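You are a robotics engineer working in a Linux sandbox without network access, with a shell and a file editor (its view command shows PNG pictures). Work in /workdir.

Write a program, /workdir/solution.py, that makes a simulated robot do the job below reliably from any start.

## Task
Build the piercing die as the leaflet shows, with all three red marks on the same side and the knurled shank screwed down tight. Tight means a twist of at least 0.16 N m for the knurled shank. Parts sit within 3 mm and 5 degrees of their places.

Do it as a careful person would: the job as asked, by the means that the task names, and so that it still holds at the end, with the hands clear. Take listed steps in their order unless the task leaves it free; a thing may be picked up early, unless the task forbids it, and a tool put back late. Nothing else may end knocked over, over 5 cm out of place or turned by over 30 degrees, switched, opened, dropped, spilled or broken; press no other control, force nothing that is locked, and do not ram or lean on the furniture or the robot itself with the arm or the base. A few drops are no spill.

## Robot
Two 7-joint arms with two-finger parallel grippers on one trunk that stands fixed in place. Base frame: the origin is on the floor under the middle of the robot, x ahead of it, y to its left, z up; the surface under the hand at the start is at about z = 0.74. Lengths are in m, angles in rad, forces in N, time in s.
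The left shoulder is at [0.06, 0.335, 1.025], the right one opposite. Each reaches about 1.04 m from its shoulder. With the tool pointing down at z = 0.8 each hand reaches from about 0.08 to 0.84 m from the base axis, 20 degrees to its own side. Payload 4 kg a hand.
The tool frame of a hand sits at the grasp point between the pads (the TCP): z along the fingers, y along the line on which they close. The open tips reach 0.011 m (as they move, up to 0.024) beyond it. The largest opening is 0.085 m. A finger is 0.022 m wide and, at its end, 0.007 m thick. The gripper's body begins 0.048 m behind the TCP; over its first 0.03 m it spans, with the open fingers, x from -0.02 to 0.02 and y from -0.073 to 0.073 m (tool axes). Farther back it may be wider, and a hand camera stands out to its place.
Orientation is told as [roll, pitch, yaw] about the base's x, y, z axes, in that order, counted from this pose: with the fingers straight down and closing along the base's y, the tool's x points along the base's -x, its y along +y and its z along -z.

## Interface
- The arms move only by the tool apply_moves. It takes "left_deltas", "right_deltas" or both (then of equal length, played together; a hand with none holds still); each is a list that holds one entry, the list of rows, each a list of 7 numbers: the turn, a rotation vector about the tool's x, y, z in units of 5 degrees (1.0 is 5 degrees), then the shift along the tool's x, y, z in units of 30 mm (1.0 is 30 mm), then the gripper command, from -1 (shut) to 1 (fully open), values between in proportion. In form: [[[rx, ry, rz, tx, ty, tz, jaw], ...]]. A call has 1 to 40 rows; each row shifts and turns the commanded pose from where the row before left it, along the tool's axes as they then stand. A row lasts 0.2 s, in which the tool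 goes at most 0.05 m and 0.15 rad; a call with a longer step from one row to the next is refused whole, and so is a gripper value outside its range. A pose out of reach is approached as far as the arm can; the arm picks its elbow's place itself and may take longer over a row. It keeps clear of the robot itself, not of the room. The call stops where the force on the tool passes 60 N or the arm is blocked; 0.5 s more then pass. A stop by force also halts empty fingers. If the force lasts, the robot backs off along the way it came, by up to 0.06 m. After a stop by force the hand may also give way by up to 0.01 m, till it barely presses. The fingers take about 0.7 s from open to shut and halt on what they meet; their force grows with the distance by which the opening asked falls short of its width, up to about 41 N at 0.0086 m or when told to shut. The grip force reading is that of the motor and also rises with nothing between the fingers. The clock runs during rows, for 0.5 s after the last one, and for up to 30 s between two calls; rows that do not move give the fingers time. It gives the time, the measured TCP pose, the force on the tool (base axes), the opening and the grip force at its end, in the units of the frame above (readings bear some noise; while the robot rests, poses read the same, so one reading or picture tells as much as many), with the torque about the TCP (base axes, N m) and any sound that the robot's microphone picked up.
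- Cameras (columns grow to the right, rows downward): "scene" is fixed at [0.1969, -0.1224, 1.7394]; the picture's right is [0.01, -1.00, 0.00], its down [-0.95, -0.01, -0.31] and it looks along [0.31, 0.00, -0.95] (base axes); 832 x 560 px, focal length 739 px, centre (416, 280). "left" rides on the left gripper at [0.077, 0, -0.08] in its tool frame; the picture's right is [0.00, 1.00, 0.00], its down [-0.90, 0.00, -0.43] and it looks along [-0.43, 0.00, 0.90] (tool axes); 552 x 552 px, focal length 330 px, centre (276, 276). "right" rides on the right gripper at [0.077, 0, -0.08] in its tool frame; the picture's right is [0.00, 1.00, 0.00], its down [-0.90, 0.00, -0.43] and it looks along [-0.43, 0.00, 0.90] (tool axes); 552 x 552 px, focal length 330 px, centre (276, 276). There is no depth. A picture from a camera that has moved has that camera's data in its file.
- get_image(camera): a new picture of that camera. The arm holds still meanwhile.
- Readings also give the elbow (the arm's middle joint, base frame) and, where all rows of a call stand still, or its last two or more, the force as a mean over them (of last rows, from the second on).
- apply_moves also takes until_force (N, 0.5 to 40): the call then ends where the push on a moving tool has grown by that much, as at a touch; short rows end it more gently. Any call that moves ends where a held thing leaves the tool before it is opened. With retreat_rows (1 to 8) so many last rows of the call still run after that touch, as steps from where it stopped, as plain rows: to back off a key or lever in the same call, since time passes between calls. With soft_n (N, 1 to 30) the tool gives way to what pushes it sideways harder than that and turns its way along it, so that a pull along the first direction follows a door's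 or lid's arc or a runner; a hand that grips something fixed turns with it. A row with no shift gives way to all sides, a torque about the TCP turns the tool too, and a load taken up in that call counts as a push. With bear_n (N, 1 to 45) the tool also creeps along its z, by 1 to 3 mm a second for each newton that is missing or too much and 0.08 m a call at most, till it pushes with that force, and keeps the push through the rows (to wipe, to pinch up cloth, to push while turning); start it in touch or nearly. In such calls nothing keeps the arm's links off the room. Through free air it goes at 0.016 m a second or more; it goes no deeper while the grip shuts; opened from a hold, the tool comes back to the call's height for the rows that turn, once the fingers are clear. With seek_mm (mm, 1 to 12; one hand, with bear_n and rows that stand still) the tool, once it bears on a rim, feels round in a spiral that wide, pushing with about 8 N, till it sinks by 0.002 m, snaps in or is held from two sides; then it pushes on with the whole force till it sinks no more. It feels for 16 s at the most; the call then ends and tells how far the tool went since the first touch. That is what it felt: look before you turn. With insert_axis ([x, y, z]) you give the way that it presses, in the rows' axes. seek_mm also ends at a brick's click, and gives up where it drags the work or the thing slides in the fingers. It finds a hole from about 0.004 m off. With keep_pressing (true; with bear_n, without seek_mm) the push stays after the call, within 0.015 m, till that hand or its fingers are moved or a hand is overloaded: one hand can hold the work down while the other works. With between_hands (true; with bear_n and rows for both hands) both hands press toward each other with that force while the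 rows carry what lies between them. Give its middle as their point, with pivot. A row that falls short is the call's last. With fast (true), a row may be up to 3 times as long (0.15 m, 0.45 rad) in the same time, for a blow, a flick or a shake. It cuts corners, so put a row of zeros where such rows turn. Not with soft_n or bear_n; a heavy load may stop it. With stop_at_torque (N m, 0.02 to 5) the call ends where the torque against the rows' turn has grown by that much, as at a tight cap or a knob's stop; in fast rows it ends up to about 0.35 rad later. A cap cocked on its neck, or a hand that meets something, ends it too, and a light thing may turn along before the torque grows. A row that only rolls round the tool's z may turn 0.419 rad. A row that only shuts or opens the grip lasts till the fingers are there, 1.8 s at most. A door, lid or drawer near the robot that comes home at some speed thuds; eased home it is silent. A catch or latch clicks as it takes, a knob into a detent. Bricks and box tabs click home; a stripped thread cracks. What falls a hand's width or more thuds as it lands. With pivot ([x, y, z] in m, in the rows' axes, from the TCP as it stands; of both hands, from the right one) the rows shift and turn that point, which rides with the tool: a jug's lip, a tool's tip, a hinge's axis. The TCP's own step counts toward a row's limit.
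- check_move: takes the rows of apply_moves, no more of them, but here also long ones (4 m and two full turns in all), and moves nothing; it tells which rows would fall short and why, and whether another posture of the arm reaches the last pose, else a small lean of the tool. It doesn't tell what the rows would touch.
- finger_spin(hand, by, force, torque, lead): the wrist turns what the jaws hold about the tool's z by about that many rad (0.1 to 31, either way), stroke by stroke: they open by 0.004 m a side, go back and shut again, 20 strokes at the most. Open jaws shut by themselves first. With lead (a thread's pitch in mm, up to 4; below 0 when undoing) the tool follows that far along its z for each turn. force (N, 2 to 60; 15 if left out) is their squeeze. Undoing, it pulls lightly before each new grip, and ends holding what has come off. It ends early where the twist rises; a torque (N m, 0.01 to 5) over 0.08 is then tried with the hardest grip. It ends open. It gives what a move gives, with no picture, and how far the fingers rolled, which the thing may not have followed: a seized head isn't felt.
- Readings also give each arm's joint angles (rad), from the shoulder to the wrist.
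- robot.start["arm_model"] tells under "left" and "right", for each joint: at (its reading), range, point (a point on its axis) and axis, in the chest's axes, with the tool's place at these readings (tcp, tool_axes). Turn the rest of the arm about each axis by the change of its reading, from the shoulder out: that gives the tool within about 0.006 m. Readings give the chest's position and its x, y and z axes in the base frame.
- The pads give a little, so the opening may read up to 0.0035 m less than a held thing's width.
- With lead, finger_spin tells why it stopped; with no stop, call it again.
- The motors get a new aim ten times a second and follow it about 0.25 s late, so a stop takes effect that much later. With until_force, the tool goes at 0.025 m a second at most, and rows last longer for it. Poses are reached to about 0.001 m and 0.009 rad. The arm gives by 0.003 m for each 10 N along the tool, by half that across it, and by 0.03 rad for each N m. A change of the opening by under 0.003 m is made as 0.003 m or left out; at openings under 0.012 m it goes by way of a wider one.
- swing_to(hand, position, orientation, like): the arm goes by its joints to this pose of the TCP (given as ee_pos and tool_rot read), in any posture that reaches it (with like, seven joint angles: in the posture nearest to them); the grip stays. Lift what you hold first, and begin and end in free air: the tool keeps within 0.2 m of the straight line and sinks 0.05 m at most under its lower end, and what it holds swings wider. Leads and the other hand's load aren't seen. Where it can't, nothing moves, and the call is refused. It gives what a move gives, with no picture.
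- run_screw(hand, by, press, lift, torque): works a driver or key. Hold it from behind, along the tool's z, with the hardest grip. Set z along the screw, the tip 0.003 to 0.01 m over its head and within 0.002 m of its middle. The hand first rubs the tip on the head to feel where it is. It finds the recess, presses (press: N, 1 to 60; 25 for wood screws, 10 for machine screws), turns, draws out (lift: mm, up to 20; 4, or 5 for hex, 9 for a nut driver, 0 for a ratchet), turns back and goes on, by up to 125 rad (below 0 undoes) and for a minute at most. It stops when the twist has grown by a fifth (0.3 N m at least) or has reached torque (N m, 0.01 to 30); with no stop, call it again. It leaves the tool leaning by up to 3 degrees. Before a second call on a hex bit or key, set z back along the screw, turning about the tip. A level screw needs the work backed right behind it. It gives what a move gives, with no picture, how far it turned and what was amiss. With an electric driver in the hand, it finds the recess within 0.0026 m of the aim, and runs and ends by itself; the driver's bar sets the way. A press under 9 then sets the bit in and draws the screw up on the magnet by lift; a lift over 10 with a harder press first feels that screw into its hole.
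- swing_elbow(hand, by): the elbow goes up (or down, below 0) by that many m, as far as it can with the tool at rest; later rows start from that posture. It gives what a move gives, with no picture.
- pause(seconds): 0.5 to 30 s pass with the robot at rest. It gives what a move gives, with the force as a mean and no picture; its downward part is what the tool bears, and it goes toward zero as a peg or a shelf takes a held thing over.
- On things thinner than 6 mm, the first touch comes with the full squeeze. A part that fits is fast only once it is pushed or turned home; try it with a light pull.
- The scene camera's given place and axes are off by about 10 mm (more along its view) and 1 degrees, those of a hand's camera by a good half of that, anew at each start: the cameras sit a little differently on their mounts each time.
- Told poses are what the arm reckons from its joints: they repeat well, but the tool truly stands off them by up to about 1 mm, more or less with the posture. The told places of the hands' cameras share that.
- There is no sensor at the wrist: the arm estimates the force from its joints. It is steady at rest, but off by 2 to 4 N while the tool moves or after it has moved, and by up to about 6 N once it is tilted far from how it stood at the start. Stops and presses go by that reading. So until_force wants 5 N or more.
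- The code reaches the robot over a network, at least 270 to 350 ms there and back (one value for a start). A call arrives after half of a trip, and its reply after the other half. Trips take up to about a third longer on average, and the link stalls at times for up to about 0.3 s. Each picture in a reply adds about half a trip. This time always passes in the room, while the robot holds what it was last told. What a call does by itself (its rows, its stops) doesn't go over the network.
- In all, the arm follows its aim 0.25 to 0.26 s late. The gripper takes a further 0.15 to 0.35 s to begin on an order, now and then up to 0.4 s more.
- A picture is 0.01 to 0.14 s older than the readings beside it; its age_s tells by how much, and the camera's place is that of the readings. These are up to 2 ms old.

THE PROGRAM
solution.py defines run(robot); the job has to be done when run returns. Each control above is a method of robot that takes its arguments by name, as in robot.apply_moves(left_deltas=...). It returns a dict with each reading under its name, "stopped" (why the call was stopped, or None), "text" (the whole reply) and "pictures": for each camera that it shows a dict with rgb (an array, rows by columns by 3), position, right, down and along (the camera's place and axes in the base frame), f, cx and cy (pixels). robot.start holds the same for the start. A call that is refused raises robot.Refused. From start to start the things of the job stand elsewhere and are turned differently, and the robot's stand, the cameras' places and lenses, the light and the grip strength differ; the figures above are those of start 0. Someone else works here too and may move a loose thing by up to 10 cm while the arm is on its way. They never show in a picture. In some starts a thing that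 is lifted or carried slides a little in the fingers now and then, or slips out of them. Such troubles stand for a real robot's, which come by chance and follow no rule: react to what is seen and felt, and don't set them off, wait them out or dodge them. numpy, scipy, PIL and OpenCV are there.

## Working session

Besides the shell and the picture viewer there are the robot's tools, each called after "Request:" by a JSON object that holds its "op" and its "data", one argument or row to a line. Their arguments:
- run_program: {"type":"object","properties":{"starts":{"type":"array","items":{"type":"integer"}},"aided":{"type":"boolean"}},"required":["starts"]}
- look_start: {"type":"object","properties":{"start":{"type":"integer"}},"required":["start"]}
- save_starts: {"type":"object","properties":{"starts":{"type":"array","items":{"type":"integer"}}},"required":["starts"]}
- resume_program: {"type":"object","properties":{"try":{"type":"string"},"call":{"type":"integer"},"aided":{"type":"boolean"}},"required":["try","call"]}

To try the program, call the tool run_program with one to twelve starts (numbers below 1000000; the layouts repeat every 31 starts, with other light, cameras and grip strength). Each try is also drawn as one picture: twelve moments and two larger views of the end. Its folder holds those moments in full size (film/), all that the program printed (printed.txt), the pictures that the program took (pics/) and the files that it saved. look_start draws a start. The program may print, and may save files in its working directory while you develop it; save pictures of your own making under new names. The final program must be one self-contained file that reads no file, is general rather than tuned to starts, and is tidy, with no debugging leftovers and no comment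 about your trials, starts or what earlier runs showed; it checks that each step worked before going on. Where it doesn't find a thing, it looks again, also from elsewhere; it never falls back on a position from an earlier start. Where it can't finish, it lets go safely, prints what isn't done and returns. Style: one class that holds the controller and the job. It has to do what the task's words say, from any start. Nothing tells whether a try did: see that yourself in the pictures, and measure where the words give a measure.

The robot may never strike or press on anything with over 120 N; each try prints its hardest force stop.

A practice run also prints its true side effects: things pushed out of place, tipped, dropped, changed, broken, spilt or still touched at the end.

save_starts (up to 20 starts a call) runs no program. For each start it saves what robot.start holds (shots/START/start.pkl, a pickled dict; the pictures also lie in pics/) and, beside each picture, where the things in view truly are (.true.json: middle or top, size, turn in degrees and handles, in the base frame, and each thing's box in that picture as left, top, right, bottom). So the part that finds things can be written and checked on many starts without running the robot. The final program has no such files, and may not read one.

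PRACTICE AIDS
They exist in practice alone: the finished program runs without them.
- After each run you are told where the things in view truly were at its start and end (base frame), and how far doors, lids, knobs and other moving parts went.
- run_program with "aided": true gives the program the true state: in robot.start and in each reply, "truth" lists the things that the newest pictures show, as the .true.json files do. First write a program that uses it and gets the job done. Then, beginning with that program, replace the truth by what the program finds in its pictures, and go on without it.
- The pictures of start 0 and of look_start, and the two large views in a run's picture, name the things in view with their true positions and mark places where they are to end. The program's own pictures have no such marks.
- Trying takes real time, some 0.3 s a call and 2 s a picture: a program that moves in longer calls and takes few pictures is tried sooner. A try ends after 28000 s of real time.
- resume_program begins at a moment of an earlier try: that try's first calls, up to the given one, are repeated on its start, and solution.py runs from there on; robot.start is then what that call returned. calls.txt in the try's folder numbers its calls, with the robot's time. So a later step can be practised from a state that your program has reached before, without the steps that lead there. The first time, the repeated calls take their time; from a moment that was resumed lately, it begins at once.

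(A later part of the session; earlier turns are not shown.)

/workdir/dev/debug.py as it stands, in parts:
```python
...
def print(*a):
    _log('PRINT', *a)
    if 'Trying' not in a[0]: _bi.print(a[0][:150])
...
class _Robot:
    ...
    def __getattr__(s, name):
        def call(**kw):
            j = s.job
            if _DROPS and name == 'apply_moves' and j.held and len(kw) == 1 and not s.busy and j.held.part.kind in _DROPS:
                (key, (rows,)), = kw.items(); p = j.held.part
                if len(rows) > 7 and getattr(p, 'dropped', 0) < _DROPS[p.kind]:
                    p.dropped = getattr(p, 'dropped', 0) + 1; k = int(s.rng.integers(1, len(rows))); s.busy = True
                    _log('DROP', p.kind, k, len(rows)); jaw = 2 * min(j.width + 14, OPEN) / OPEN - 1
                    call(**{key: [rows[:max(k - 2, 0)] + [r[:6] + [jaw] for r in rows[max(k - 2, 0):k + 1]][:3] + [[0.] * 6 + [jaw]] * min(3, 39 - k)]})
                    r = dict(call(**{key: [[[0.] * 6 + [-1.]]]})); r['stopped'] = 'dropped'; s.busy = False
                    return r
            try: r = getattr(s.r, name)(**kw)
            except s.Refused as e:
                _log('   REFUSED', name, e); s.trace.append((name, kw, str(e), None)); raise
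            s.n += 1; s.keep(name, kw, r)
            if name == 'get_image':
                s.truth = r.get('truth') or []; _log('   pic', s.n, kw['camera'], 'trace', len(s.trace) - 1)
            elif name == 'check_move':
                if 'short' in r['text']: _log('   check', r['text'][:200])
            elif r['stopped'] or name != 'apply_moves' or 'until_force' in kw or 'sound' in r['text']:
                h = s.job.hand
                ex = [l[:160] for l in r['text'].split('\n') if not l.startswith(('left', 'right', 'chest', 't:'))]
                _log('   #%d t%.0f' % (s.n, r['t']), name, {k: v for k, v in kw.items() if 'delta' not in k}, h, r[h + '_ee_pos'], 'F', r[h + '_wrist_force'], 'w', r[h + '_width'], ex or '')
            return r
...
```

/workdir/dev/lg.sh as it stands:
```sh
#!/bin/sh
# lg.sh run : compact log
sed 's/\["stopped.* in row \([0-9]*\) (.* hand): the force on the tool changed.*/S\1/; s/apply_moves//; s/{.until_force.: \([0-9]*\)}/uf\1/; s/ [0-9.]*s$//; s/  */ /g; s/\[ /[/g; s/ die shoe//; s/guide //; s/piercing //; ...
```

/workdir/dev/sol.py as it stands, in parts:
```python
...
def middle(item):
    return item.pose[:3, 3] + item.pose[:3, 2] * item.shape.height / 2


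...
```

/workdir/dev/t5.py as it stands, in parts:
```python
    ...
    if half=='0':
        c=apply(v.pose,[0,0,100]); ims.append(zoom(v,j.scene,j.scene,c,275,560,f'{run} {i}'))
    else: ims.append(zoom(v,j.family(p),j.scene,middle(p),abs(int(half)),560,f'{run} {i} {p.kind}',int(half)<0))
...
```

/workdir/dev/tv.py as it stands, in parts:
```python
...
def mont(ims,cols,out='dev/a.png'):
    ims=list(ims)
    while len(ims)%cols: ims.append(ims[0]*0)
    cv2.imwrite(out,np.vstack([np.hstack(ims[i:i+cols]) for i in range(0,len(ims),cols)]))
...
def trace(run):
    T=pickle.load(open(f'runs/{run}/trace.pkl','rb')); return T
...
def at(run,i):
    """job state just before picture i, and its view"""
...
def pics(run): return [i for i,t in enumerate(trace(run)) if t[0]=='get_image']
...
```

Request:
{"op": "run_program", "data": {
  "starts": [0,2,3,4,5,7,9,10],
  "aided": true
}}

```text
start 0: the program ran to its end; ended at 452 s after 124 calls; force stops 0; side effects: none; picture: runs/010_start0/film.png
truly, at the start (base frame, m): guide pillar middle [0.497, 0.197, 0.806], turned -100.0 degrees; die spring middle [0.473, 0.067, 0.789], turned -100.0 degrees; guide bush middle [0.43, 0.209, 0.774], turned -100.0 degrees; guide pillar middle [0.486, 0.138, 0.806], turned -100.0 degrees; die spring middle [0.406, 0.079, 0.789], turned -100.0 degrees; guide bush middle [0.418, 0.142, 0.774], turned -100.0 degrees; die block middle [0.461, -0.261, 0.774], turned -97.0 degrees; die insert middle [0.528, -0.255, 0.774], turned -97.0 degrees; piercing punch middle [0.576, -0.26, 0.77], turned -97.0 degrees; die insert middle [0.522, -0.302, 0.774], turned -97.0 degrees; piercing punch middle [0.57, -0.308, 0.77], turned -97.0 degrees; die insert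 middle [0.516, -0.35, 0.774], turned -97.0 degrees; piercing punch middle [0.564, -0.356, 0.77], turned -97.0 degrees; upper die shoe middle [0.666, -0.05, 0.77], turned -113.0 degrees; knurled shank middle [0.511, -0.51, 0.769], turned 22.0 degrees; pillar board middle [0.451, 0.134, 0.75], turned -100.0 degrees
truly, at the end (base frame, m):

start 2: the program ran to its end; ended at 1212 s after 421 calls; force stops 0; side effects: die spring1 on the floor; picture: runs/010_start2/film.png
truly, at the start (base frame, m): guide pillar middle [0.742, 0.189, 0.806], turned -123.0 degrees; die spring middle [0.67, 0.078, 0.789], turned -123.0 degrees; guide bush middle [0.685, 0.226, 0.774], turned -123.0 degrees; guide pillar middle [0.709, 0.139, 0.806], turned -123.0 degrees; die spring middle [0.613, 0.115, 0.789], turned -123.0 degrees; guide bush middle [0.648, 0.169, 0.774], turned -123.0 degrees; die block middle [0.456, -0.304, 0.774], turned -75.0 degrees; die insert middle [0.516, -0.273, 0.774], turned -75.0 degrees; piercing punch middle [0.562, -0.26, 0.77], turned -75.0 degrees; die insert middle [0.528, -0.319, 0.774], turned -75.0 degrees; piercing punch middle [0.574, -0.307, 0.77], turned -75.0 degrees; die insert middle [0.541, -0.366, 0.774], turned -75.0 degrees; piercing punch middle [0.587, -0.353, 0.77], turned -75.0 degrees; upper die shoe middle [0.721, -0.1, 0.77], turned -93.0 degrees; knurled shank middle [0.765, -0.392, 0.769], turned -11.0 degrees; punch board middle [0.518, -0.345, 0.752], turned -75.0 degrees
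truly, at the end (base frame, m): guide pillar middle [0.58, -0.166, 0.808], turned -33.0 degrees; die spring middle [0.581, -0.035, 0.797], turned -156.0 degrees; guide bush middle [0.685, 0.226, 0.774], turned -123.0 degrees; guide pillar middle [0.58, -0.034, 0.808], turned -121.0 degrees; guide bush middle [0.648, 0.169, 0.774], turned -123.0 degrees; die block middle [0.58, -0.1, 0.772], turned -90.0 degrees; die insert middle [0.563, -0.1, 0.772], turned -49.0 degrees; piercing punch middle [0.562, -0.26, 0.77], turned -75.0 degrees; die insert middle [0.588, -0.115, 0.772], turned -118.0 degrees; piercing punch middle [0.574, -0.306, 0.77], turned -75.0 degrees; die insert middle [0.588, -0.085, 0.772], turned -7.0 degrees; piercing punch middle [0.587, -0.353, 0.77], turned -75.0 degrees; upper die shoe middle [0.721, -0.1, 0.77], turned -93.0 degrees; knurled shank middle [0.765, -0.392, 0.769], turned -11.0 degrees; punch board middle [0.518, -0.345, 0.752], turned -75.0 degrees
Giving up: the die spring is nowhere to be seen. Not fitted: upper die shoe, knurled shank, die spring, guide bush, guide bush, piercing punch, pierci

start 3: the program ran to its end; ended at 564 s after 181 calls; force stops 0; side effects: none; picture: runs/010_start3/film.png
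truly, at the start (base frame, m): guide pillar middle [0.571, 0.342, 0.806], turned -64.0 degrees; die spring middle [0.628, 0.223, 0.789], turned -64.0 degrees; guide bush middle [0.509, 0.313, 0.774], turned -64.0 degrees; guide pillar middle [0.597, 0.288, 0.806], turned -64.0 degrees; die spring middle [0.567, 0.194, 0.789], turned -64.0 degrees; guide bush middle [0.539, 0.252, 0.774], turned -64.0 degrees; die block middle [0.631, -0.204, 0.774], turned -83.0 degrees; die insert middle [0.694, -0.18, 0.774], turned -83.0 degrees; piercing punch middle [0.742, -0.174, 0.77], turned -83.0 degrees; die insert middle [0.7, -0.228, 0.774], turned -83.0 degrees; piercing punch middle [0.748, -0.222, 0.77], turned -83.0 degrees; die insert middle [0.707, -0.276, 0.774], turned -83.0 degrees; piercing punch middle [0.754, -0.269, 0.77], turned -83.0 degrees; upper die shoe middle [0.801, -0.01, 0.77], turned -101.0 degrees; knurled shank middle [0.55, -0.281, 0.769], turned -85.0 degrees; pillar board middle [0.571, 0.264, 0.75], turned -64.0 degrees
truly, at the end (base frame, m): guide pillar middle [0.571, 0.342, 0.806], turned -64.0 degrees; die spring middle [0.628, 0.223, 0.789], turned -64.0 degrees; guide bush middle [0.509, 0.313, 0.774], turned -64.0 degrees; guide pillar middle [0.597, 0.288, 0.806], turned -64.0 degrees; die spring middle [0.567, 0.194, 0.789], turned -64.0 degrees; guide bush middle [0.539, 0.252, 0.774], turned -64.0 degrees; die block middle [0.63, 0.0, 0.772], turned -90.0 degrees; die insert middle [0.639, -0.015, 0.772], turned 33.0 degrees; piercing punch middle [0.742, -0.174, 0.77], turned -83.0 degrees; die insert middle [0.627, -0.065, 0.756], turned -74.0 degrees; piercing punch middle [0.748, -0.222, 0.77], turned -83.0 degrees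; die insert middle [0.707, -0.276, 0.774], turned -83.0 degrees; piercing punch middle [0.754, -0.269, 0.77], turned -83.0 degrees; upper die shoe middle [0.801, -0.01, 0.77], turned -101.0 degrees; knurled shank middle [0.55, -0.281, 0.769], turned -85.0 degrees; pillar board middle [0.571, 0.264, 0.75], turned -64.0 degrees
Giving up: the die insert is nowhere to be seen. Not fitted: upper die shoe, knurled shank, guide pillar, guide pillar, die spring, die spring, guide

start 4: the program ran to its end; ended at 618 s after 207 calls; force stops 0; side effects: none; picture: runs/010_start4/film.png
truly, at the start (base frame, m): guide pillar middle [0.574, 0.262, 0.806], turned -82.0 degrees; die spring middle [0.593, 0.131, 0.789], turned -82.0 degrees; guide bush middle [0.507, 0.252, 0.774], turned -82.0 degrees; guide pillar middle [0.583, 0.202, 0.806], turned -82.0 degrees; die spring middle [0.526, 0.121, 0.789], turned -82.0 degrees; guide bush middle [0.516, 0.185, 0.774], turned -82.0 degrees; die block middle [0.519, -0.218, 0.774], turned -86.0 degrees; die insert middle [0.584, -0.198, 0.774], turned -86.0 degrees; piercing punch middle [0.632, -0.195, 0.77], turned -86.0 degrees; die insert middle [0.587, -0.246, 0.774], turned -86.0 degrees; piercing punch middle [0.635, -0.243, 0.77], turned -86.0 degrees; die insert middle [0.591, -0.294, 0.774], turned -86.0 degrees; piercing punch middle [0.639, -0.291, 0.77], turned -86.0 degrees; upper die shoe middle [0.682, -0.026, 0.77], turned -96.0 degrees; knurled shank middle [0.476, -0.439, 0.769], turned -115.0 degrees; pillar board middle [0.55, 0.187, 0.75], turned -82.0 degrees
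truly, at the end (base frame, m): guide pillar middle [0.574, 0.262, 0.806], turned -82.0 degrees; die spring middle [0.593, 0.131, 0.789], turned -82.0 degrees; guide bush middle [0.507, 0.252, 0.774], turned -82.0 degrees; guide pillar middle [0.583, 0.202, 0.806], turned -82.0 degrees; die spring middle [0.526, 0.121, 0.789], turned -82.0 degrees; guide bush middle [0.516, 0.185, 0.774], turned -82.0 degrees; die block middle [0.53, -0.05, 0.772], turned -90.0 degrees; piercing punch middle [0.632, -0.195, 0.77], turned -86.0 degrees; piercing punch middle [0.635, -0.243, 0.77], turned -86.0 degrees; piercing punch middle [0.639, -0.291, 0.77], turned -86.0 degrees; upper die shoe middle [0.682, -0.026, 0.77], turned -96.0 degrees; knurled shank middle [0.476, -0.439, 0.769], turned -115.0 degrees; punch board middle [0.573, -0.269, 0.752], turned -86.0 degrees; pillar board middle [0.55, 0.187, 0.75], turned -82.0 degrees
Giving up: the die insert is nowhere to be seen. Not fitted: upper die shoe, knurled shank, guide pillar, guide pillar, die spring, die spring, guide

start 5: the program ran to its end; ended at 1363 s after 445 calls; force stops 1, the hardest at 66 N; side effects: none; picture: runs/010_start5/film.png
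truly, at the start (base frame, m): guide pillar middle [0.603, 0.199, 0.806], turned -77.0 degrees; die spring middle [0.632, 0.07, 0.789], turned -77.0 degrees; guide bush middle [0.537, 0.183, 0.774], turned -77.0 degrees; guide pillar middle [0.617, 0.14, 0.806], turned -77.0 degrees; die spring middle [0.566, 0.055, 0.789], turned -77.0 degrees; guide bush middle [0.552, 0.117, 0.774], turned -77.0 degrees; die block middle [0.607, -0.329, 0.774], turned -72.0 degrees; die insert middle [0.665, -0.294, 0.774], turned -72.0 degrees; piercing punch middle [0.71, -0.279, 0.77], turned -72.0 degrees; die insert middle [0.68, -0.339, 0.774], turned -72.0 degrees; piercing punch middle [0.726, -0.324, 0.77], turned -72.0 degrees; die insert middle [0.695, -0.385, 0.774], turned -72.0 degrees; piercing punch middle [0.741, -0.37, 0.77], turned -72.0 degrees; upper die shoe middle [0.69, -0.122, 0.77], turned -92.0 degrees; knurled shank middle [0.437, -0.255, 0.769], turned 54.0 degrees; pillar board middle [0.586, 0.123, 0.75], turned -77.0 degrees
truly, at the end (base frame, m): guide pillar middle [0.603, 0.199, 0.806], turned -77.0 degrees; die spring middle [0.632, 0.07, 0.789], turned -77.0 degrees; guide bush middle [0.537, 0.183, 0.774], turned -77.0 degrees; guide pillar middle [0.849, 0.189, 0.75], turned 175.0 degrees; die spring middle [0.566, 0.055, 0.789], turned -77.0 degrees; guide bush middle [0.552, 0.117, 0.774], turned -77.0 degrees; die block middle [0.58, -0.1, 0.772], turned -90.0 degrees; die insert middle [0.563, -0.1, 0.772], turned 19.0 degrees; piercing punch middle [0.709, -0.278, 0.77], turned -72.0 degrees; die insert middle [0.588, -0.115, 0.772], turned -74.0 degrees; piercing punch middle [0.723, -0.324, 0.77], turned -74.0 degrees; die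 insert middle [0.588, -0.085, 0.772], turned -62.0 degrees; piercing punch middle [0.74, -0.368, 0.77], turned -59.0 degrees; upper die shoe middle [0.69, -0.122, 0.77], turned -92.0 degrees; knurled shank middle [0.437, -0.255, 0.769], turned 54.0 degrees; punch board middle [0.67, -0.365, 0.752], turned -72.0 degrees
Giving up: the guide pillar could not be fitted. Not fitted: upper die shoe, knurled shank, guide pillar, guide pillar, die spring, die spring, guide

start 7: the program ran to its end; ended at 580 s after 131 calls; force stops 0; side effects: none; picture: runs/010_start7/film.png
truly, at the start (base frame, m): guide pillar middle [0.763, 0.256, 0.806], turned -97.0 degrees; die spring middle [0.747, 0.125, 0.789], turned -97.0 degrees; guide bush middle [0.696, 0.264, 0.774], turned -97.0 degrees; guide pillar middle [0.756, 0.197, 0.806], turned -97.0 degrees; die spring middle [0.68, 0.133, 0.789], turned -97.0 degrees; guide bush middle [0.688, 0.197, 0.774], turned -97.0 degrees; die block middle [0.641, -0.21, 0.774], turned -93.0 degrees; die insert middle [0.707, -0.198, 0.774], turned -93.0 degrees; piercing punch middle [0.755, -0.201, 0.77], turned -93.0 degrees; die insert middle [0.705, -0.246, 0.774], turned -93.0 degrees; piercing punch middle [0.753, -0.249, 0.77], turned -93.0 degrees; die insert middle [0.702, -0.294, 0.774], turned -93.0 degrees; piercing punch middle [0.75, -0.297, 0.77], turned -93.0 degrees; upper die shoe middle [0.754, -0.026, 0.77], turned -96.0 degrees; knurled shank middle [0.412, -0.155, 0.769], turned 126.0 degrees; pillar board middle [0.721, 0.191, 0.75], turned -97.0 degrees
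truly, at the end (base frame, m): guide pillar middle [0.763, 0.256, 0.806], turned -97.0 degrees; die spring middle [0.747, 0.125, 0.789], turned -97.0 degrees; guide bush middle [0.696, 0.264, 0.774], turned -97.0 degrees; guide pillar middle [0.756, 0.197, 0.806], turned -97.0 degrees; die spring middle [0.68, 0.133, 0.789], turned -97.0 degrees; guide bush middle [0.688, 0.197, 0.774], turned -97.0 degrees; die block middle [0.63, -0.05, 0.772], turned -90.0 degrees; die insert middle [0.695, -0.148, 0.747], turned -13.0 degrees; piercing punch middle [0.755, -0.201, 0.77], turned -93.0 degrees; die insert middle [0.705, -0.246, 0.774], turned -93.0 degrees; piercing punch middle [0.753, -0.249, 0.77], turned -93.0 degrees; die insert middle [0.702, -0.294, 0.774], turned -93.0 degrees; piercing punch middle [0.75, -0.297, 0.77], turned -93.0 degrees; upper die shoe middle [0.754, -0.026, 0.77], turned -96.0 degrees; knurled shank middle [0.412, -0.155, 0.769], turned 126.0 degrees; punch board middle [0.688, -0.267, 0.752], turned -93.0 degrees
Giving up: the die insert could not be fitted. Not fitted: upper die shoe, knurled shank, guide pillar, guide pillar, die spring, die spring, guide bu

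start 9: the program ran to its end; ended at 1696 s after 603 calls; force stops 0; side effects: none; picture: runs/010_start9/film.png
truly, at the start (base frame, m): guide pillar middle [0.572, 0.23, 0.806], turned -119.0 degrees; die spring middle [0.508, 0.115, 0.789], turned -119.0 degrees; guide bush middle [0.513, 0.263, 0.774], turned -119.0 degrees; guide pillar middle [0.543, 0.178, 0.806], turned -119.0 degrees; die spring middle [0.449, 0.148, 0.789], turned -119.0 degrees; guide bush middle [0.48, 0.204, 0.774], turned -119.0 degrees; die block middle [0.508, -0.215, 0.774], turned -90.0 degrees; die insert middle [0.574, -0.201, 0.774], turned -90.0 degrees; piercing punch middle [0.622, -0.201, 0.77], turned -90.0 degrees; die insert middle [0.574, -0.249, 0.774], turned -90.0 degrees; piercing punch middle [0.622, -0.249, 0.77], turned -90.0 degrees; die insert middle [0.574, -0.297, 0.774], turned -90.0 degrees; piercing punch middle [0.622, -0.297, 0.77], turned -90.0 degrees; upper die shoe middle [0.658, -0.055, 0.77], turned -72.0 degrees; knurled shank middle [0.635, -0.452, 0.769], turned 81.0 degrees; pillar board middle [0.508, 0.186, 0.75], turned -119.0 degrees
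truly, at the end (base frame, m): guide pillar middle [0.53, -0.116, 0.808], turned 169.0 degrees; die spring middle [0.531, 0.015, 0.797], turned -122.0 degrees; guide bush middle [0.53, -0.116, 0.842], turned 56.0 degrees; guide pillar middle [0.53, 0.016, 0.808], turned 18.0 degrees; die spring middle [0.53, -0.116, 0.797], turned -136.0 degrees; guide bush middle [0.53, 0.016, 0.842], turned -136.0 degrees; die block middle [0.53, -0.05, 0.772], turned -90.0 degrees; die insert middle [0.513, -0.05, 0.772], turned -107.0 degrees; piercing punch middle [0.514, -0.05, 0.83], turned 137.0 degrees; die insert middle [0.539, -0.036, 0.772], turned 150.0 degrees; piercing punch middle [0.539, -0.035, 0.83], turned 39.0 degrees; upper die shoe middle [0.53, -0.05, 0.836], turned -90.0 degrees; knurled shank middle [0.531, -0.051, 0.875], turned -70.0 degrees; punch board middle [0.558, -0.271, 0.752], turned -90.0 degrees; pillar board middle [0.508, 0.186, 0.75], turned -119.0 degrees
Giving up: the knurled shank is nowhere to be seen. Not fitted: knurled shank.

start 10: the program ran to its end; ended at 1068 s after 334 calls; force stops 0; side effects: none; picture: runs/010_start10/film.png
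truly, at the start (base frame, m): guide pillar middle [0.65, 0.279, 0.806], turned -126.0 degrees; die spring middle [0.572, 0.172, 0.789], turned -126.0 degrees; guide bush middle [0.595, 0.319, 0.774], turned -126.0 degrees; guide pillar middle [0.615, 0.23, 0.806], turned -126.0 degrees; die spring middle [0.517, 0.212, 0.789], turned -126.0 degrees; guide bush middle [0.555, 0.264, 0.774], turned -126.0 degrees; die block middle [0.543, -0.2, 0.774], turned -121.0 degrees; die insert middle [0.607, -0.221, 0.774], turned -121.0 degrees; piercing punch middle [0.648, -0.246, 0.77], turned -121.0 degrees; die insert middle [0.582, -0.262, 0.774], turned -121.0 degrees; piercing punch middle [0.624, -0.287, 0.77], turned -121.0 degrees; die insert middle [0.558, -0.303, 0.774], turned -121.0 degrees; piercing punch middle [0.599, -0.328, 0.77], turned -121.0 degrees; upper die shoe middle [0.717, 0.002, 0.77], turned -89.0 degrees; knurled shank middle [0.76, -0.297, 0.769], turned -176.0 degrees; punch board middle [0.557, -0.273, 0.752], turned -121.0 degrees
truly, at the end (base frame, m): guide pillar middle [0.58, -0.066, 0.808], turned -172.0 degrees; die spring middle [0.58, 0.066, 0.797], turned -30.0 degrees; guide bush middle [0.595, 0.319, 0.774], turned -126.0 degrees; guide pillar middle [0.58, 0.066, 0.808], turned -113.0 degrees; die spring middle [0.566, -0.026, 0.798], turned -163.0 degrees; guide bush middle [0.555, 0.264, 0.774], turned -126.0 degrees; die block middle [0.58, 0.0, 0.772], turned -90.0 degrees; die insert middle [0.588, -0.015, 0.772], turned -105.0 degrees; piercing punch middle [0.648, -0.246, 0.77], turned -121.0 degrees; piercing punch middle [0.624, -0.287, 0.77], turned -121.0 degrees; die insert middle [0.588, 0.015, 0.772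], turned -59.0 degrees; piercing punch middle [0.599, -0.328, 0.77], turned -121.0 degrees; upper die shoe middle [0.718, 0.002, 0.77], turned -90.0 degrees; knurled shank middle [0.76, -0.297, 0.769], turned -176.0 degrees; punch board middle [0.557, -0.273, 0.752], turned -121.0 degrees; pillar board middle [0.581, 0.242, 0.75], turned -126.0 degrees
Giving up: the die spring is nowhere to be seen. Not fitted: upper die shoe, knurled shank, die spring, guide bush, guide bush, piercing punch, pierci
```

```bash
cd /workdir && for s in 2 3 4 5 7 9 10; do echo "$s: $(grep -E '^(DROP|SHOVE|PRINT)' runs/010_start$s/log.txt | sed 's/PRINT Trying again: the //; s/ slipped out of the fingers./ slip/; s/ \[.*//; s/die \|guide \|piercing \|knurled //g; s/^DROP \([a-z]*\).*/D/' | cut -c1-46 | uniq -c | sed 's/^ *1 //; s/^ *//' | tr '\n' '|')"; done; W=150 dev/lg.sh 010_start0 | tail -22; cat > dev/raw.py <<'E'
from tv import *
# raw.py run idx... (negative idx = from end)
run=sys.argv[1].replace('_','_start'); ims=[]; P=pics(run)
for a in sys.argv[2:]:
    if '_' in a: run=a.replace('_','_start'); P=pics(run); continue
    i=P[int(a)] if int(a)<0 else min(P,key=lambda k:abs(k-int(a))); j,v=at(run,i); im=cv2.resize(v.rgb[...,::-1].copy(),(420,420),interpolation=cv2.INTER_AREA)
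    cv2.putText(im,f'{run} {i}',(4,14),0,.45,(0,255,255),1); ims.append(im)
mont(ims,min(4,len(ims)))
E
python dev/raw.py 010_0 -11 -10 -8 -7 -5 -4 -2 -1
```

```text
2: D|block slip|D|insert slip|4 insert is not where it was.|insert does not go into its seat.|D|insert slip|D|insert slip|D|pillar slip|D|pillar slip|D|spring slip|D|spring slip|PRINT Giving up: the spring is nowhere to be s|
3: D|block slip|fingers missed the insert.|D|insert slip|D|insert slip|PRINT Giving up: the insert is nowhere to be s|
4: D|block slip|D|insert slip|D|insert slip|D|insert slip|PRINT Giving up: the insert is nowhere to be s|
5: D|block slip|D|insert slip|insert does not go into its seat.|D|insert slip|insert is not where it was.|D|insert slip|D|pillar slip|4 pillar is not where it was.|3 SHOVE pillar|fingers have no room at the pillar.|SHOVE pillar|fingers have no room at the pillar.|SHOVE pillar|fingers have no room at the pillar.|SHOVE pillar|arm was stopped on its way.|SHOVE pillar|fingers have no room at the pillar.|PRINT Giving up: the pillar could not be fitte|
7: D|block slip|D|insert slip|2 SHOVE insert|fingers have no room at the insert.|SHOVE insert|fingers have no room at the insert.|SHOVE insert|fingers have no room at the insert.|SHOVE insert|fingers have no room at the insert.|SHOVE insert|fingers have no room at the insert.|SHOVE insert|fingers have no room at the insert.|SHOVE insert|fingers have no room at the insert.|SHOVE insert|fingers have no room at the insert.|SHOVE insert|fingers have no room at the insert.|SHOVE insert|fingers have no room at the insert.|PRINT Giving up: the insert could not be fitte|
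9: D|block slip|D|insert slip|D|insert slip|D|insert slip|SHOVE insert|fingers have no room at the insert.|SHOVE insert|D|pillar slip|D|pillar slip|D|spring slip|D|spring slip|D|upper shoe slip|D|bush slip|D|bush slip|D|punch slip|D|punch slip|D|punch slip|D|shank slip|shank is not in its seat.|PRINT Giving up: the shank is nowhere to be se|
10: D|block slip|D|insert slip|D|insert slip|D|insert slip|D|pillar slip|D|pillar slip|D|spring slip|D|spring slip|PRINT Giving up: the spring is nowhere to be s|
49 @48  spot pillar board True [450.5 134. 749.9] t0.0 y-10.0 ERR [-0.5 -0. -0.1] t0 y-10.0 q [0.97]
52 @52  spot upper True [666.7 -50.4 769.8] t0.0 y-23.0 ERR [0.7 -0.4 -0.2] t0 y-23.0 q [0.81]
55 @57  spot punch board True [504.2 -323.4 751.8] t0.0 y-7.0 ERR [1.2 -1.4 -0.2] t0 y-7.0 q [0.95]
58 @61  spot shank True [510.9 -511.9 768.8] t0.0 y0.0 ERR [-0.1 -1.9 -0.2] t0 y112.0 q [0.91]
59   plan == upper t291 left cost 6.11 grip 1.24 w57/77 | lean 51 roll -1.9 str 674 bend 1.2 | lean 40 roll -0.6 str 676 bend 1.8 q []
61 @65  track upper True [666.5 -50.1 769.8] t0.0 y-23.1 ERR [0.5 -0.1 -0.2] t0 y-23.0 q [0.98]
62   #66 t306 uf10 left [0.6684, -0.0419, 0.7754] F [0.9, -4.0, 0.7] w 0.0773 
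63   #70 t318 uf6 left [0.3388, -0.1048, 0.8393] F [1.8, -1.7, -0.7] w 0.0569 S8
66 @77  check right hand would fall short: row 2, 3, 4, 5, 6, 7, 8 (row 2: the arm would meet the other arm; short by 0.025 m and 0.105 rad; another p
67   plan == upper t333 right cost 5.52 grip 1.12 w54/74 | lean 50 roll 0.5 str 563 bend 1.6 | lean 40 roll 1.5 str 282 bend 0.7 q []
69 @81  track upper True [341.2 -98.2 830.8] t89.9 y3.7 ERR [1.2 -0.2 2.8] t90 y180.0 q [0.89]
70   #82 t348 uf10 right [0.3398, -0.0839, 0.842] F [0.0, -2.8, 1.9] w 0.0744 
71   #86 t358 uf6 right [0.34, -0.1116, 0.766] F [1.2, 0.7, -4.6] w 0.0545 S8
74 @93  plan == block t372 right cost 4.40 grip 0.00 w54/74 | lean 40 roll 0.9 str 510 bend 1.2 | lean 50 roll 1.2 str 598 bend 0.9 q []
76 @96  track block True [461.5 -262.9 773.9] t0.0 y-7.1 q [0.97]
77   #97 t381 uf10 right [0.463, -0.2532, 0.7882] F [-0.6, -2.1, 1.1] w 0.0739 
78   #101 t392 uf6 right [0.6195, 0.1057, 0.7762] F [-0.4, 0.4, 2.8] w 0.054 
81 @109  plan == block t413 left cost 4.95 grip 0.49 w54/74 | lean 60 roll -1.7 str 570 bend 1.2 | lean 30 roll -1.0 str 677 bend 1.4 q []
83 @112  track block True [618.3 120.7 766.3] t89.9 y0.6 q [1.0]
84   #113 t425 uf10 left [0.6182, 0.1356, 0.7779] F [0.1, -1.6, 0.4] w 0.0744 
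85   #117 t436 uf6 left [0.62, 0.1081, 0.7647] F [1.6, 0.1, 1.4] w 0.054 
88 @124 END t 451.2 cpu 130
```

View /workdir/dev/a.png

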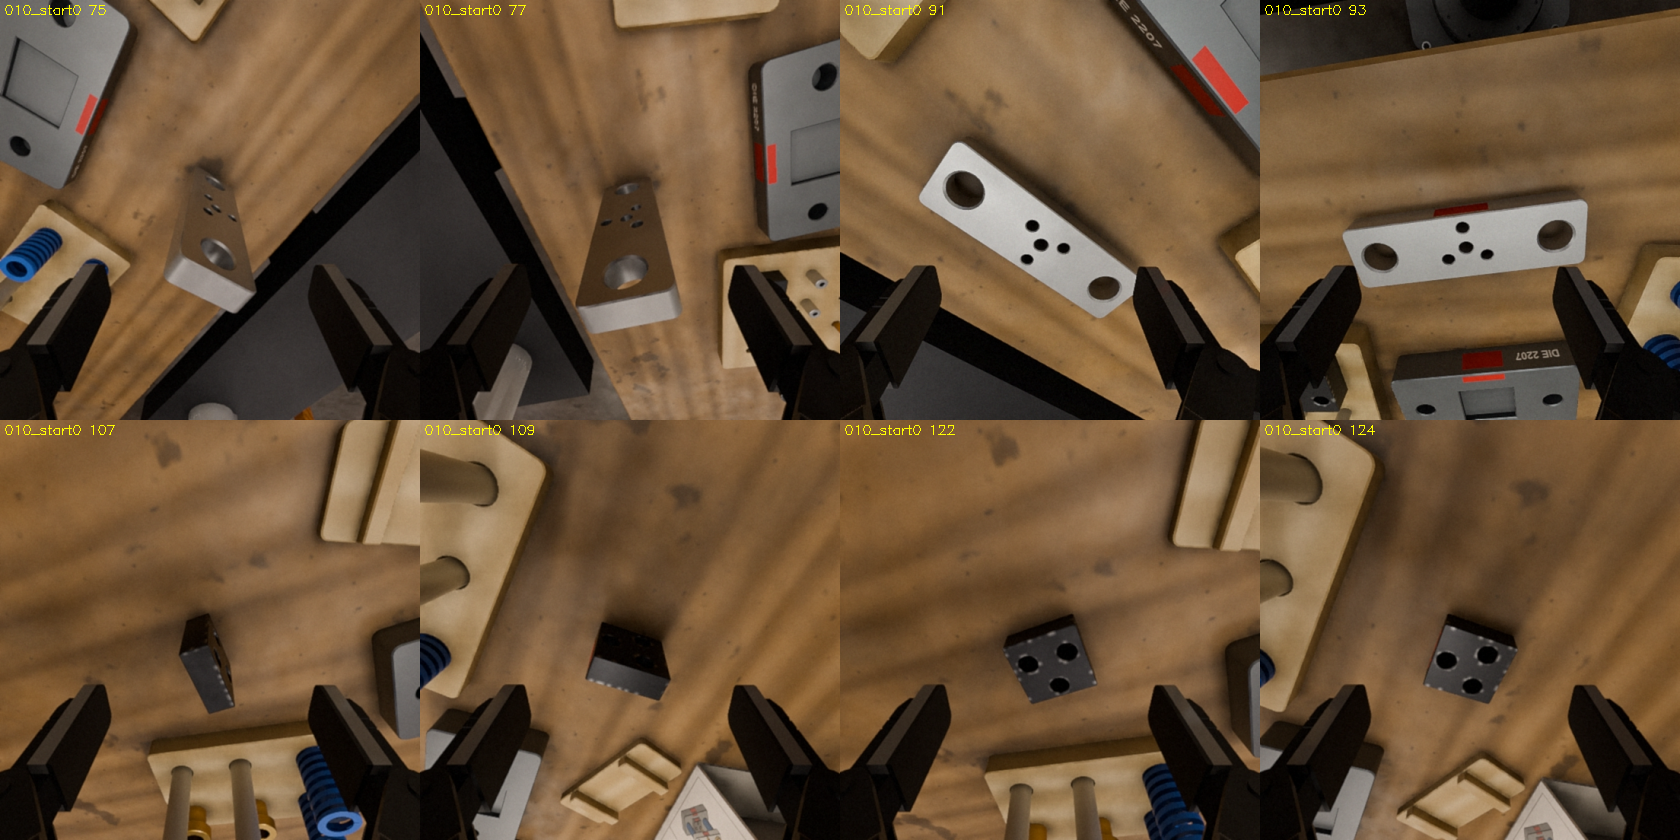

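```bash
cd /workdir && cat > dev/drops.py <<'E'
from tv import *
# true track of dropped parts
for d in sorted(glob.glob(f'runs/{sys.argv[1].replace("_","_start")}*')):
    run=os.path.basename(d); T=trace(run); L=open(d+'/log.txt').read().split('\n'); print(run)
    for n,l in enumerate(L):
        if 'slipped' not in l: continue
        kind=l.split('the ')[1].split(' slipped')[0]
        k=int([x for x in L[n:] if ' pic ' in x][0].split()[-1]); 
        i=max(i for i in range(k) if T[i][0]=='apply_moves' and min(T[i][2]['left_width'],T[i][2]['right_width'])<.03 )
        h='left' if 'left_deltas' in T[i][1] else 'right'; p=np.multiply(T[i][2][h+'_ee_pos'],1e3); t0=T[i][2]['t']
        still=[middle(x) for x in T[k][3]['scene'] if x.kind==kind and abs(middle(x)[2]-780)>.01]
        o=[]; last=None
        for q in range(i,min(i+14,len(T))):
            r=T[q][2]
            if isinstance(r,str) or 't' not in r: continue
            if 'until_force' in T[q][1]: break
            for x in r.get('truth') or []:
                c=np.multiply(x['centre'],1e3)
                if x['name']==kind and all(norm(c-s)>6 for s in still) and (last is None or norm(c-last)>3):
                    o.append('%.0fs %s t%d'%(r['t']-t0,c.round().astype(int).tolist(),x['tilt'])); last=c
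        print('  ',i,kind.split()[-1],p.round().astype(int).tolist(),' > '.join(o if len(o)<4 else o[:2]+['..']+o[-1:]).replace(', ',','))
E
python dev/drops.py 010; python dev/drops.py 009
```

```text
010_start0
010_start10
   48 block [556, -124, 844] 0s [551,-158,774] t0
   73 insert [602, -169, 840] 0s [608,-221,774] t0
   98 insert [581, -235, 839] 0s [582,-262,774] t0
   123 insert [568, -197, 840] 0s [563,-252,774] t0
   148 pillar [585, 89, 907] 0s [676,116,750] t90
   176 pillar [583, -65, 923] 0s [584,-47,830] t0
   202 spring [576, 128, 927] 0s [648,110,757] t90
   230 spring [581, -66, 942] 0s [566,-26,798] t89
010_start2
   48 block [518, -202, 846] 0s [506,-214,762] t29
   78 insert [548, -195, 838] 0s [534,-205,747] t90
   217 insert [580, -140, 858] 0s [464,-204,747] t90
   242 insert [554, -288, 860] 0s [544,-343,774] t0
   268 pillar [684, 107, 958] 0s [702,127,822] t0
   292 pillar [717, 139, 905] 0s [709,99,770] t90
   320 spring [623, 19, 931] 0s [626,25,769] t0
   346 spring [595, -39, 951] 0s [332,32,22] t101 > 4s [469,-27,17] t90
010_start3
   48 block [630, -1, 835] 0s [630,0,775] t6
   85 insert [639, -57, 852] 0s [637,-86,778] t0
   110 insert [629, -38, 859] 0s [627,-65,756] t0
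010_start4
   53 block [524, -162, 846] 0s [520,-218,774] t0
   78 insert [548, -86, 851] 0s [561,-127,778] t0
   103 insert [513, -50, 859] 0s [532,-103,778] t0
   127 insert [540, -34, 826] 0s [545,-66,792] t0
010_start5
   48 block [595, -226, 836] 0s [621,-296,774] t0
   89 insert [620, -191, 840] 0s [647,-250,747] t90
   199 insert [638, -238, 844] 
   235 insert [695, -329, 844] 0s [513,-363,747] t90
   293 pillar [610, 116, 958] 0s [849,189,750] t90
010_start7
   48 block [636, -157, 845] 0s [641,-210,774] t0
   73 insert [684, -153, 840] 0s [698,-129,747] t90
010_start9
   60 block [530, -50, 845] 0s [528,-86,778] t0
   85 insert [550, -109, 850] 0s [557,-139,778] t0
   110 insert [558, -198, 843] 0s [573,-249,774] t0
   139 insert [547, -114, 846] 
   180 pillar [528, 16, 907] 0s [573,19,778] t90
   205 pillar [540, -43, 984] 0s [563,-113,785] t101
   240 spring [514, 82, 925] 0s [515,85,789] t0
   267 spring [462, 100, 883] 0s [451,139,789] t0
   294 shoe [648, -55, 829] 0s [669,-51,770] t0
   323 bush [486, 181, 863] 0s [481,203,774] t0
   349 bush [527, -40, 930] 0s [374,114,754] t180
   397 punch [539, -64, 923] 0s [528,-52,851] t86
   423 punch [591, -193, 886] 0s [599,-215,769] t86
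   468 punch [583, -178, 887] 0s [585,-212,769] t86
   514 shank [601, -326, 870] 
009_start0
009_start1
009_start17
   134 spring [657, 132, 948] 0s [596,151,757] t90 > 4s [503,318,757] t90
   187 shoe [720, 13, 908] 0s [730,14,766] t43
009_start23
   107 pillar [502, 353, 927] 0s [514,338,770] t90
009_start25
   85 insert [704, -151, 836] 0s [707,-171,750] t0
   163 shoe [846, -29, 842] 0s [866,-20,770] t0
   216 punch [784, -254, 854] 0s [786,-253,770] t0
009_start6
```

```bash
cd /workdir && cat dev/t8.py; W=150 dev/lg.sh 010_start4 | grep -A12 "#126" | tail -11;  W=150 dev/lg.sh 010_start10 | grep -A8 "DROP spring" | tail -7; W=150 dev/lg.sh 010_start9 | grep -A42 "DROP shank"; python dev/raw.py 010_4 129 131 010_10 232 234 010_9 532 536 540 546
```

```text
from tv import *
def err(it,pose,T):
    m=middle(thing(it.kind,pose)); C=[t for t in T if t['name']==it.kind]
    if not C: return str(np.round(m))
    t=min(C,key=lambda t:norm(np.multiply(t['centre'],1e3)-m)); return '%s t%.0f/%d'%(np.round(m-np.multiply(t['centre'],1e3),1 if len(sys.argv)>1 else 0),np.degrees(tilt_of(pose)),t['tilt'])
if len(sys.argv)==1:
  for s in (0,1,2,4,5,6,23,25):
    run=f'008_start{s}'; j,v=at(run,pics(run)[0]); o=[]; t0=time.time()
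    for it in j.scene[:5]:
        h=j.hits([v],it,(560,0),640)
        o.append('%.2f %s'%(h[0][0],err(it,h[0][1],truth0(s))) if h else '-')
        if h and h[0][0]>.7: j.put(it,h[0][1])
    print(s,' | '.join(o),'%.0fs'%(time.time()-t0))
for a in sys.argv[1:]:
    run,I,kind,rad=a.split(':'); run=run.replace('_','_start'); P=pics(run)
    jv=[at(run,min(P,key=lambda k:abs(k-int(i)))) for i in I.split(',')]; j=jv[0][0]; V=[x[1] for x in jv]
    n=int(kind[-1]) if kind[-1].isdigit() else 0
    p=[t for t in j.scene if kind.rstrip('012').replace('_',' ') in t.kind][n]; t0=time.time()
    h=j.hits(V,p,middle(p),int(rad)); print(a,len(h),['%.2f %s'%(q,err(p,pose,V[0].truth or [])) for q,pose in h[:3]],'%.0fs'%(time.time()-t0))
    if h:
        j.put(p,h[0][1]); IM=globals().setdefault('IM',[])
        for v in V: IM.append(zoom(discounting(v,without(j.scene,p)),[p],j.scene,middle(p),int(1.5*p.shape.size*330/norm(middle(p)-v.pose[:3,3]))+12,400,a))
if len(sys.argv)>1: mont(IM,4)
233 @234  track spring False [580.7 -66.3 797. ] t0.0 y0.4 ERR [14.7 -40.3 -1. ] t89 y-73.0 q [0.08, 0.3]
234   track spring False [516.7 212.6 789. ] t0.0 y-35.8 ERR [-63.3 146.6 -8. ] t180 y60.0 q [0.0, 0.0]
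235   spot spring False [580.6 -65.8 780. ] t0.3 y135.4 ERR [14.6 -39.8 -18. ] t89 y-73.0 q [0.66]
239 @240  track spring False [580.7 -66.3 797. ] t0.0 y0.4 ERR [14.7 -40.3 -1. ] t89 y-73.0 q [0.09, 0.13]
240   track spring False [516.7 212.6 789. ] t0.0 y-35.8 ERR [-63.3 146.6 -8. ] t180 y60.0 q [0.0, 0.0]
241   spot spring False [565.5 -26.3 798.8] t90.0 y-73.0 ERR [-0.5 -0.3 0.8] t89 y-73.0 q [0.58]
244 @244  track spring False [580.7 -66.3 797. ] t0.0 y0.4 ERR [14.7 -40.3 -1. ] t89 y-73.0 q [0.07, 0.06]
497  DROP shank 5 21
498  PRINT Trying again: the shank slipped out of the fingers.
501 @518  track shank False [530.4 -50. 872.8] t0.0 y1.1 q [0.0, 0.0]
502   track shank False [634. -451.2 768.8] t0.0 y-1.4 q [0.01, 0.02]
503   spot shank True [592.7 -311.1 786.4] t109.2 y114.7 q [0.9]
504   plan == shank t1325 right cost 5.76 grip 0.16 w27/47 | lean 49 roll -1.7 str 498 bend 1.0 | lean 60 roll 1.1 str 619 bend 1.6 q []
506 @521  track shank True [592.7 -310.9 786.4] t109.2 y114.6 q [0.84]
507   #522 t1337 uf10 right [0.5829, -0.2894, 0.7926] F [0.3, -0.9, 1.0] w 0.0473 
509 @526  measure_held None foot moved [3. -0.3 -1.8] turned [0.1 2.9 -0.1] q [0.62, 'max', 0.67, 36]
510   track lower True [529. -50.3 754. ] t0.0 y0.0 q [1.0]
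511   track upper True [529.2 -50.2 835.8] t0.0 y0.2 q [0.83]
512   #527 t1350 uf8 right [0.5225, -0.0394, 0.8946] F [-0.1, -1.4, 4.1] w 0.0276 
514 @530  track lower True [529. -50.3 754. ] t0.0 y0.1 ERR [-1. -0.3 -0. ] t0 y0.0 q [1.0]
515   track upper True [529.2 -49.4 835.8] t0.0 y0.0 ERR [-0.8 0.6 -0.2] t0 y0.0 q [0.76]
516   standing_proud shank None off [-0.4 -0.9 0.3] [0. 0. -58.9] ERR [-2.1 0.7 -1.9] t5 y20.0 q [0.59, 0.58]
519 @533  track lower True [529.9 -49.6 754. ] t0.0 y0.2 ERR [-0.1 0.4 -0. ] t0 y0.0 q [0.83]
520   track upper True [530.5 -49.7 835.8] t0.0 y0.2 ERR [0.5 0.3 -0.2] t0 y0.0 q [0.97]
521   standing_proud shank None off [-1.6 -0.5 0.3] [0. 0. -59.1] ERR [-2.1 0.7 -1.9] t5 y20.0 q [0.62, 0.61]
524 @536  track lower True [529.6 -49.5 754. ] t0.0 y0.2 ERR [-0.4 0.5 -0. ] t0 y0.0 q [1.0]
525   track upper True [530.1 -48.9 835.8] t0.0 y0.2 ERR [0.1 1.1 -0.2] t0 y0.0 q [0.96]
526   standing_proud shank None off [-1.2 -1.4 0.3] [0. 0. -59.1] ERR [-2.1 0.7 -1.9] t5 y20.0 q [0.63, 0.58]
529 @539  track lower True [529.4 -49.8 754. ] t0.0 y0.2 ERR [-0.6 0.2 -0. ] t0 y0.0 q [0.94]
530   track upper True [529.9 -49.3 835.8] t0.0 y0.2 ERR [-0.1 0.7 -0.2] t0 y0.0 q [0.98]
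531   standing_proud shank None off [-1.1 -1. 0.3] [0. 0. -59.1] ERR [-2.1 0.7 -1.9] t5 y20.0 q [0.44, 0.53]
533 @541 PRINT Trying again: the shank is not in its seat.
536 @545  track shank False [530.4 -50. 872.8] t0.0 y1.1 ERR [-0.6 1. -2.2] t5 y20.0 q [0.75, 0.75]
537   track shank False [634. -451.2 768.8] t0.0 y-1.4 ERR [103. -400.2 -106.2] t5 y20.0 q [0.0, 0.0]
538   track shank False [592.7 -310.9 786.4] t109.2 y114.6 ERR [61.7 -259.9 -88.6] t5 y20.0 q [0.0, 0.0]
539   spot shank False [528.9 -50.3 873.1] t0.0 y-58.9 ERR [-2.1 0.7 -1.9] t5 y20.0 q [0.69]
543 @551  track shank False [530.4 -50. 872.8] t0.0 y1.1 ERR [-0.6 1. -2.2] t5 y20.0 q [0.66, 0.68]
544   track shank False [634. -451.2 768.8] t0.0 y-1.4 ERR [103. -400.2 -106.2] t5 y20.0 q [0.0, 0.0]
545   track shank False [592.7 -310.9 786.4] t109.2 y114.6 ERR [61.7 -259.9 -88.6] t5 y20.0 q [0.0, 0.0]
546   spot shank False [529.5 -50.4 874.6] t4.8 y-0.0 ERR [-1.5 0.6 -0.4] t5 y20.0 q [0.63]
569 @602 PRINT Giving up: the shank is nowhere to be seen. Not fitted: knurled shank.
570  END t 1695.4 cpu 485
```

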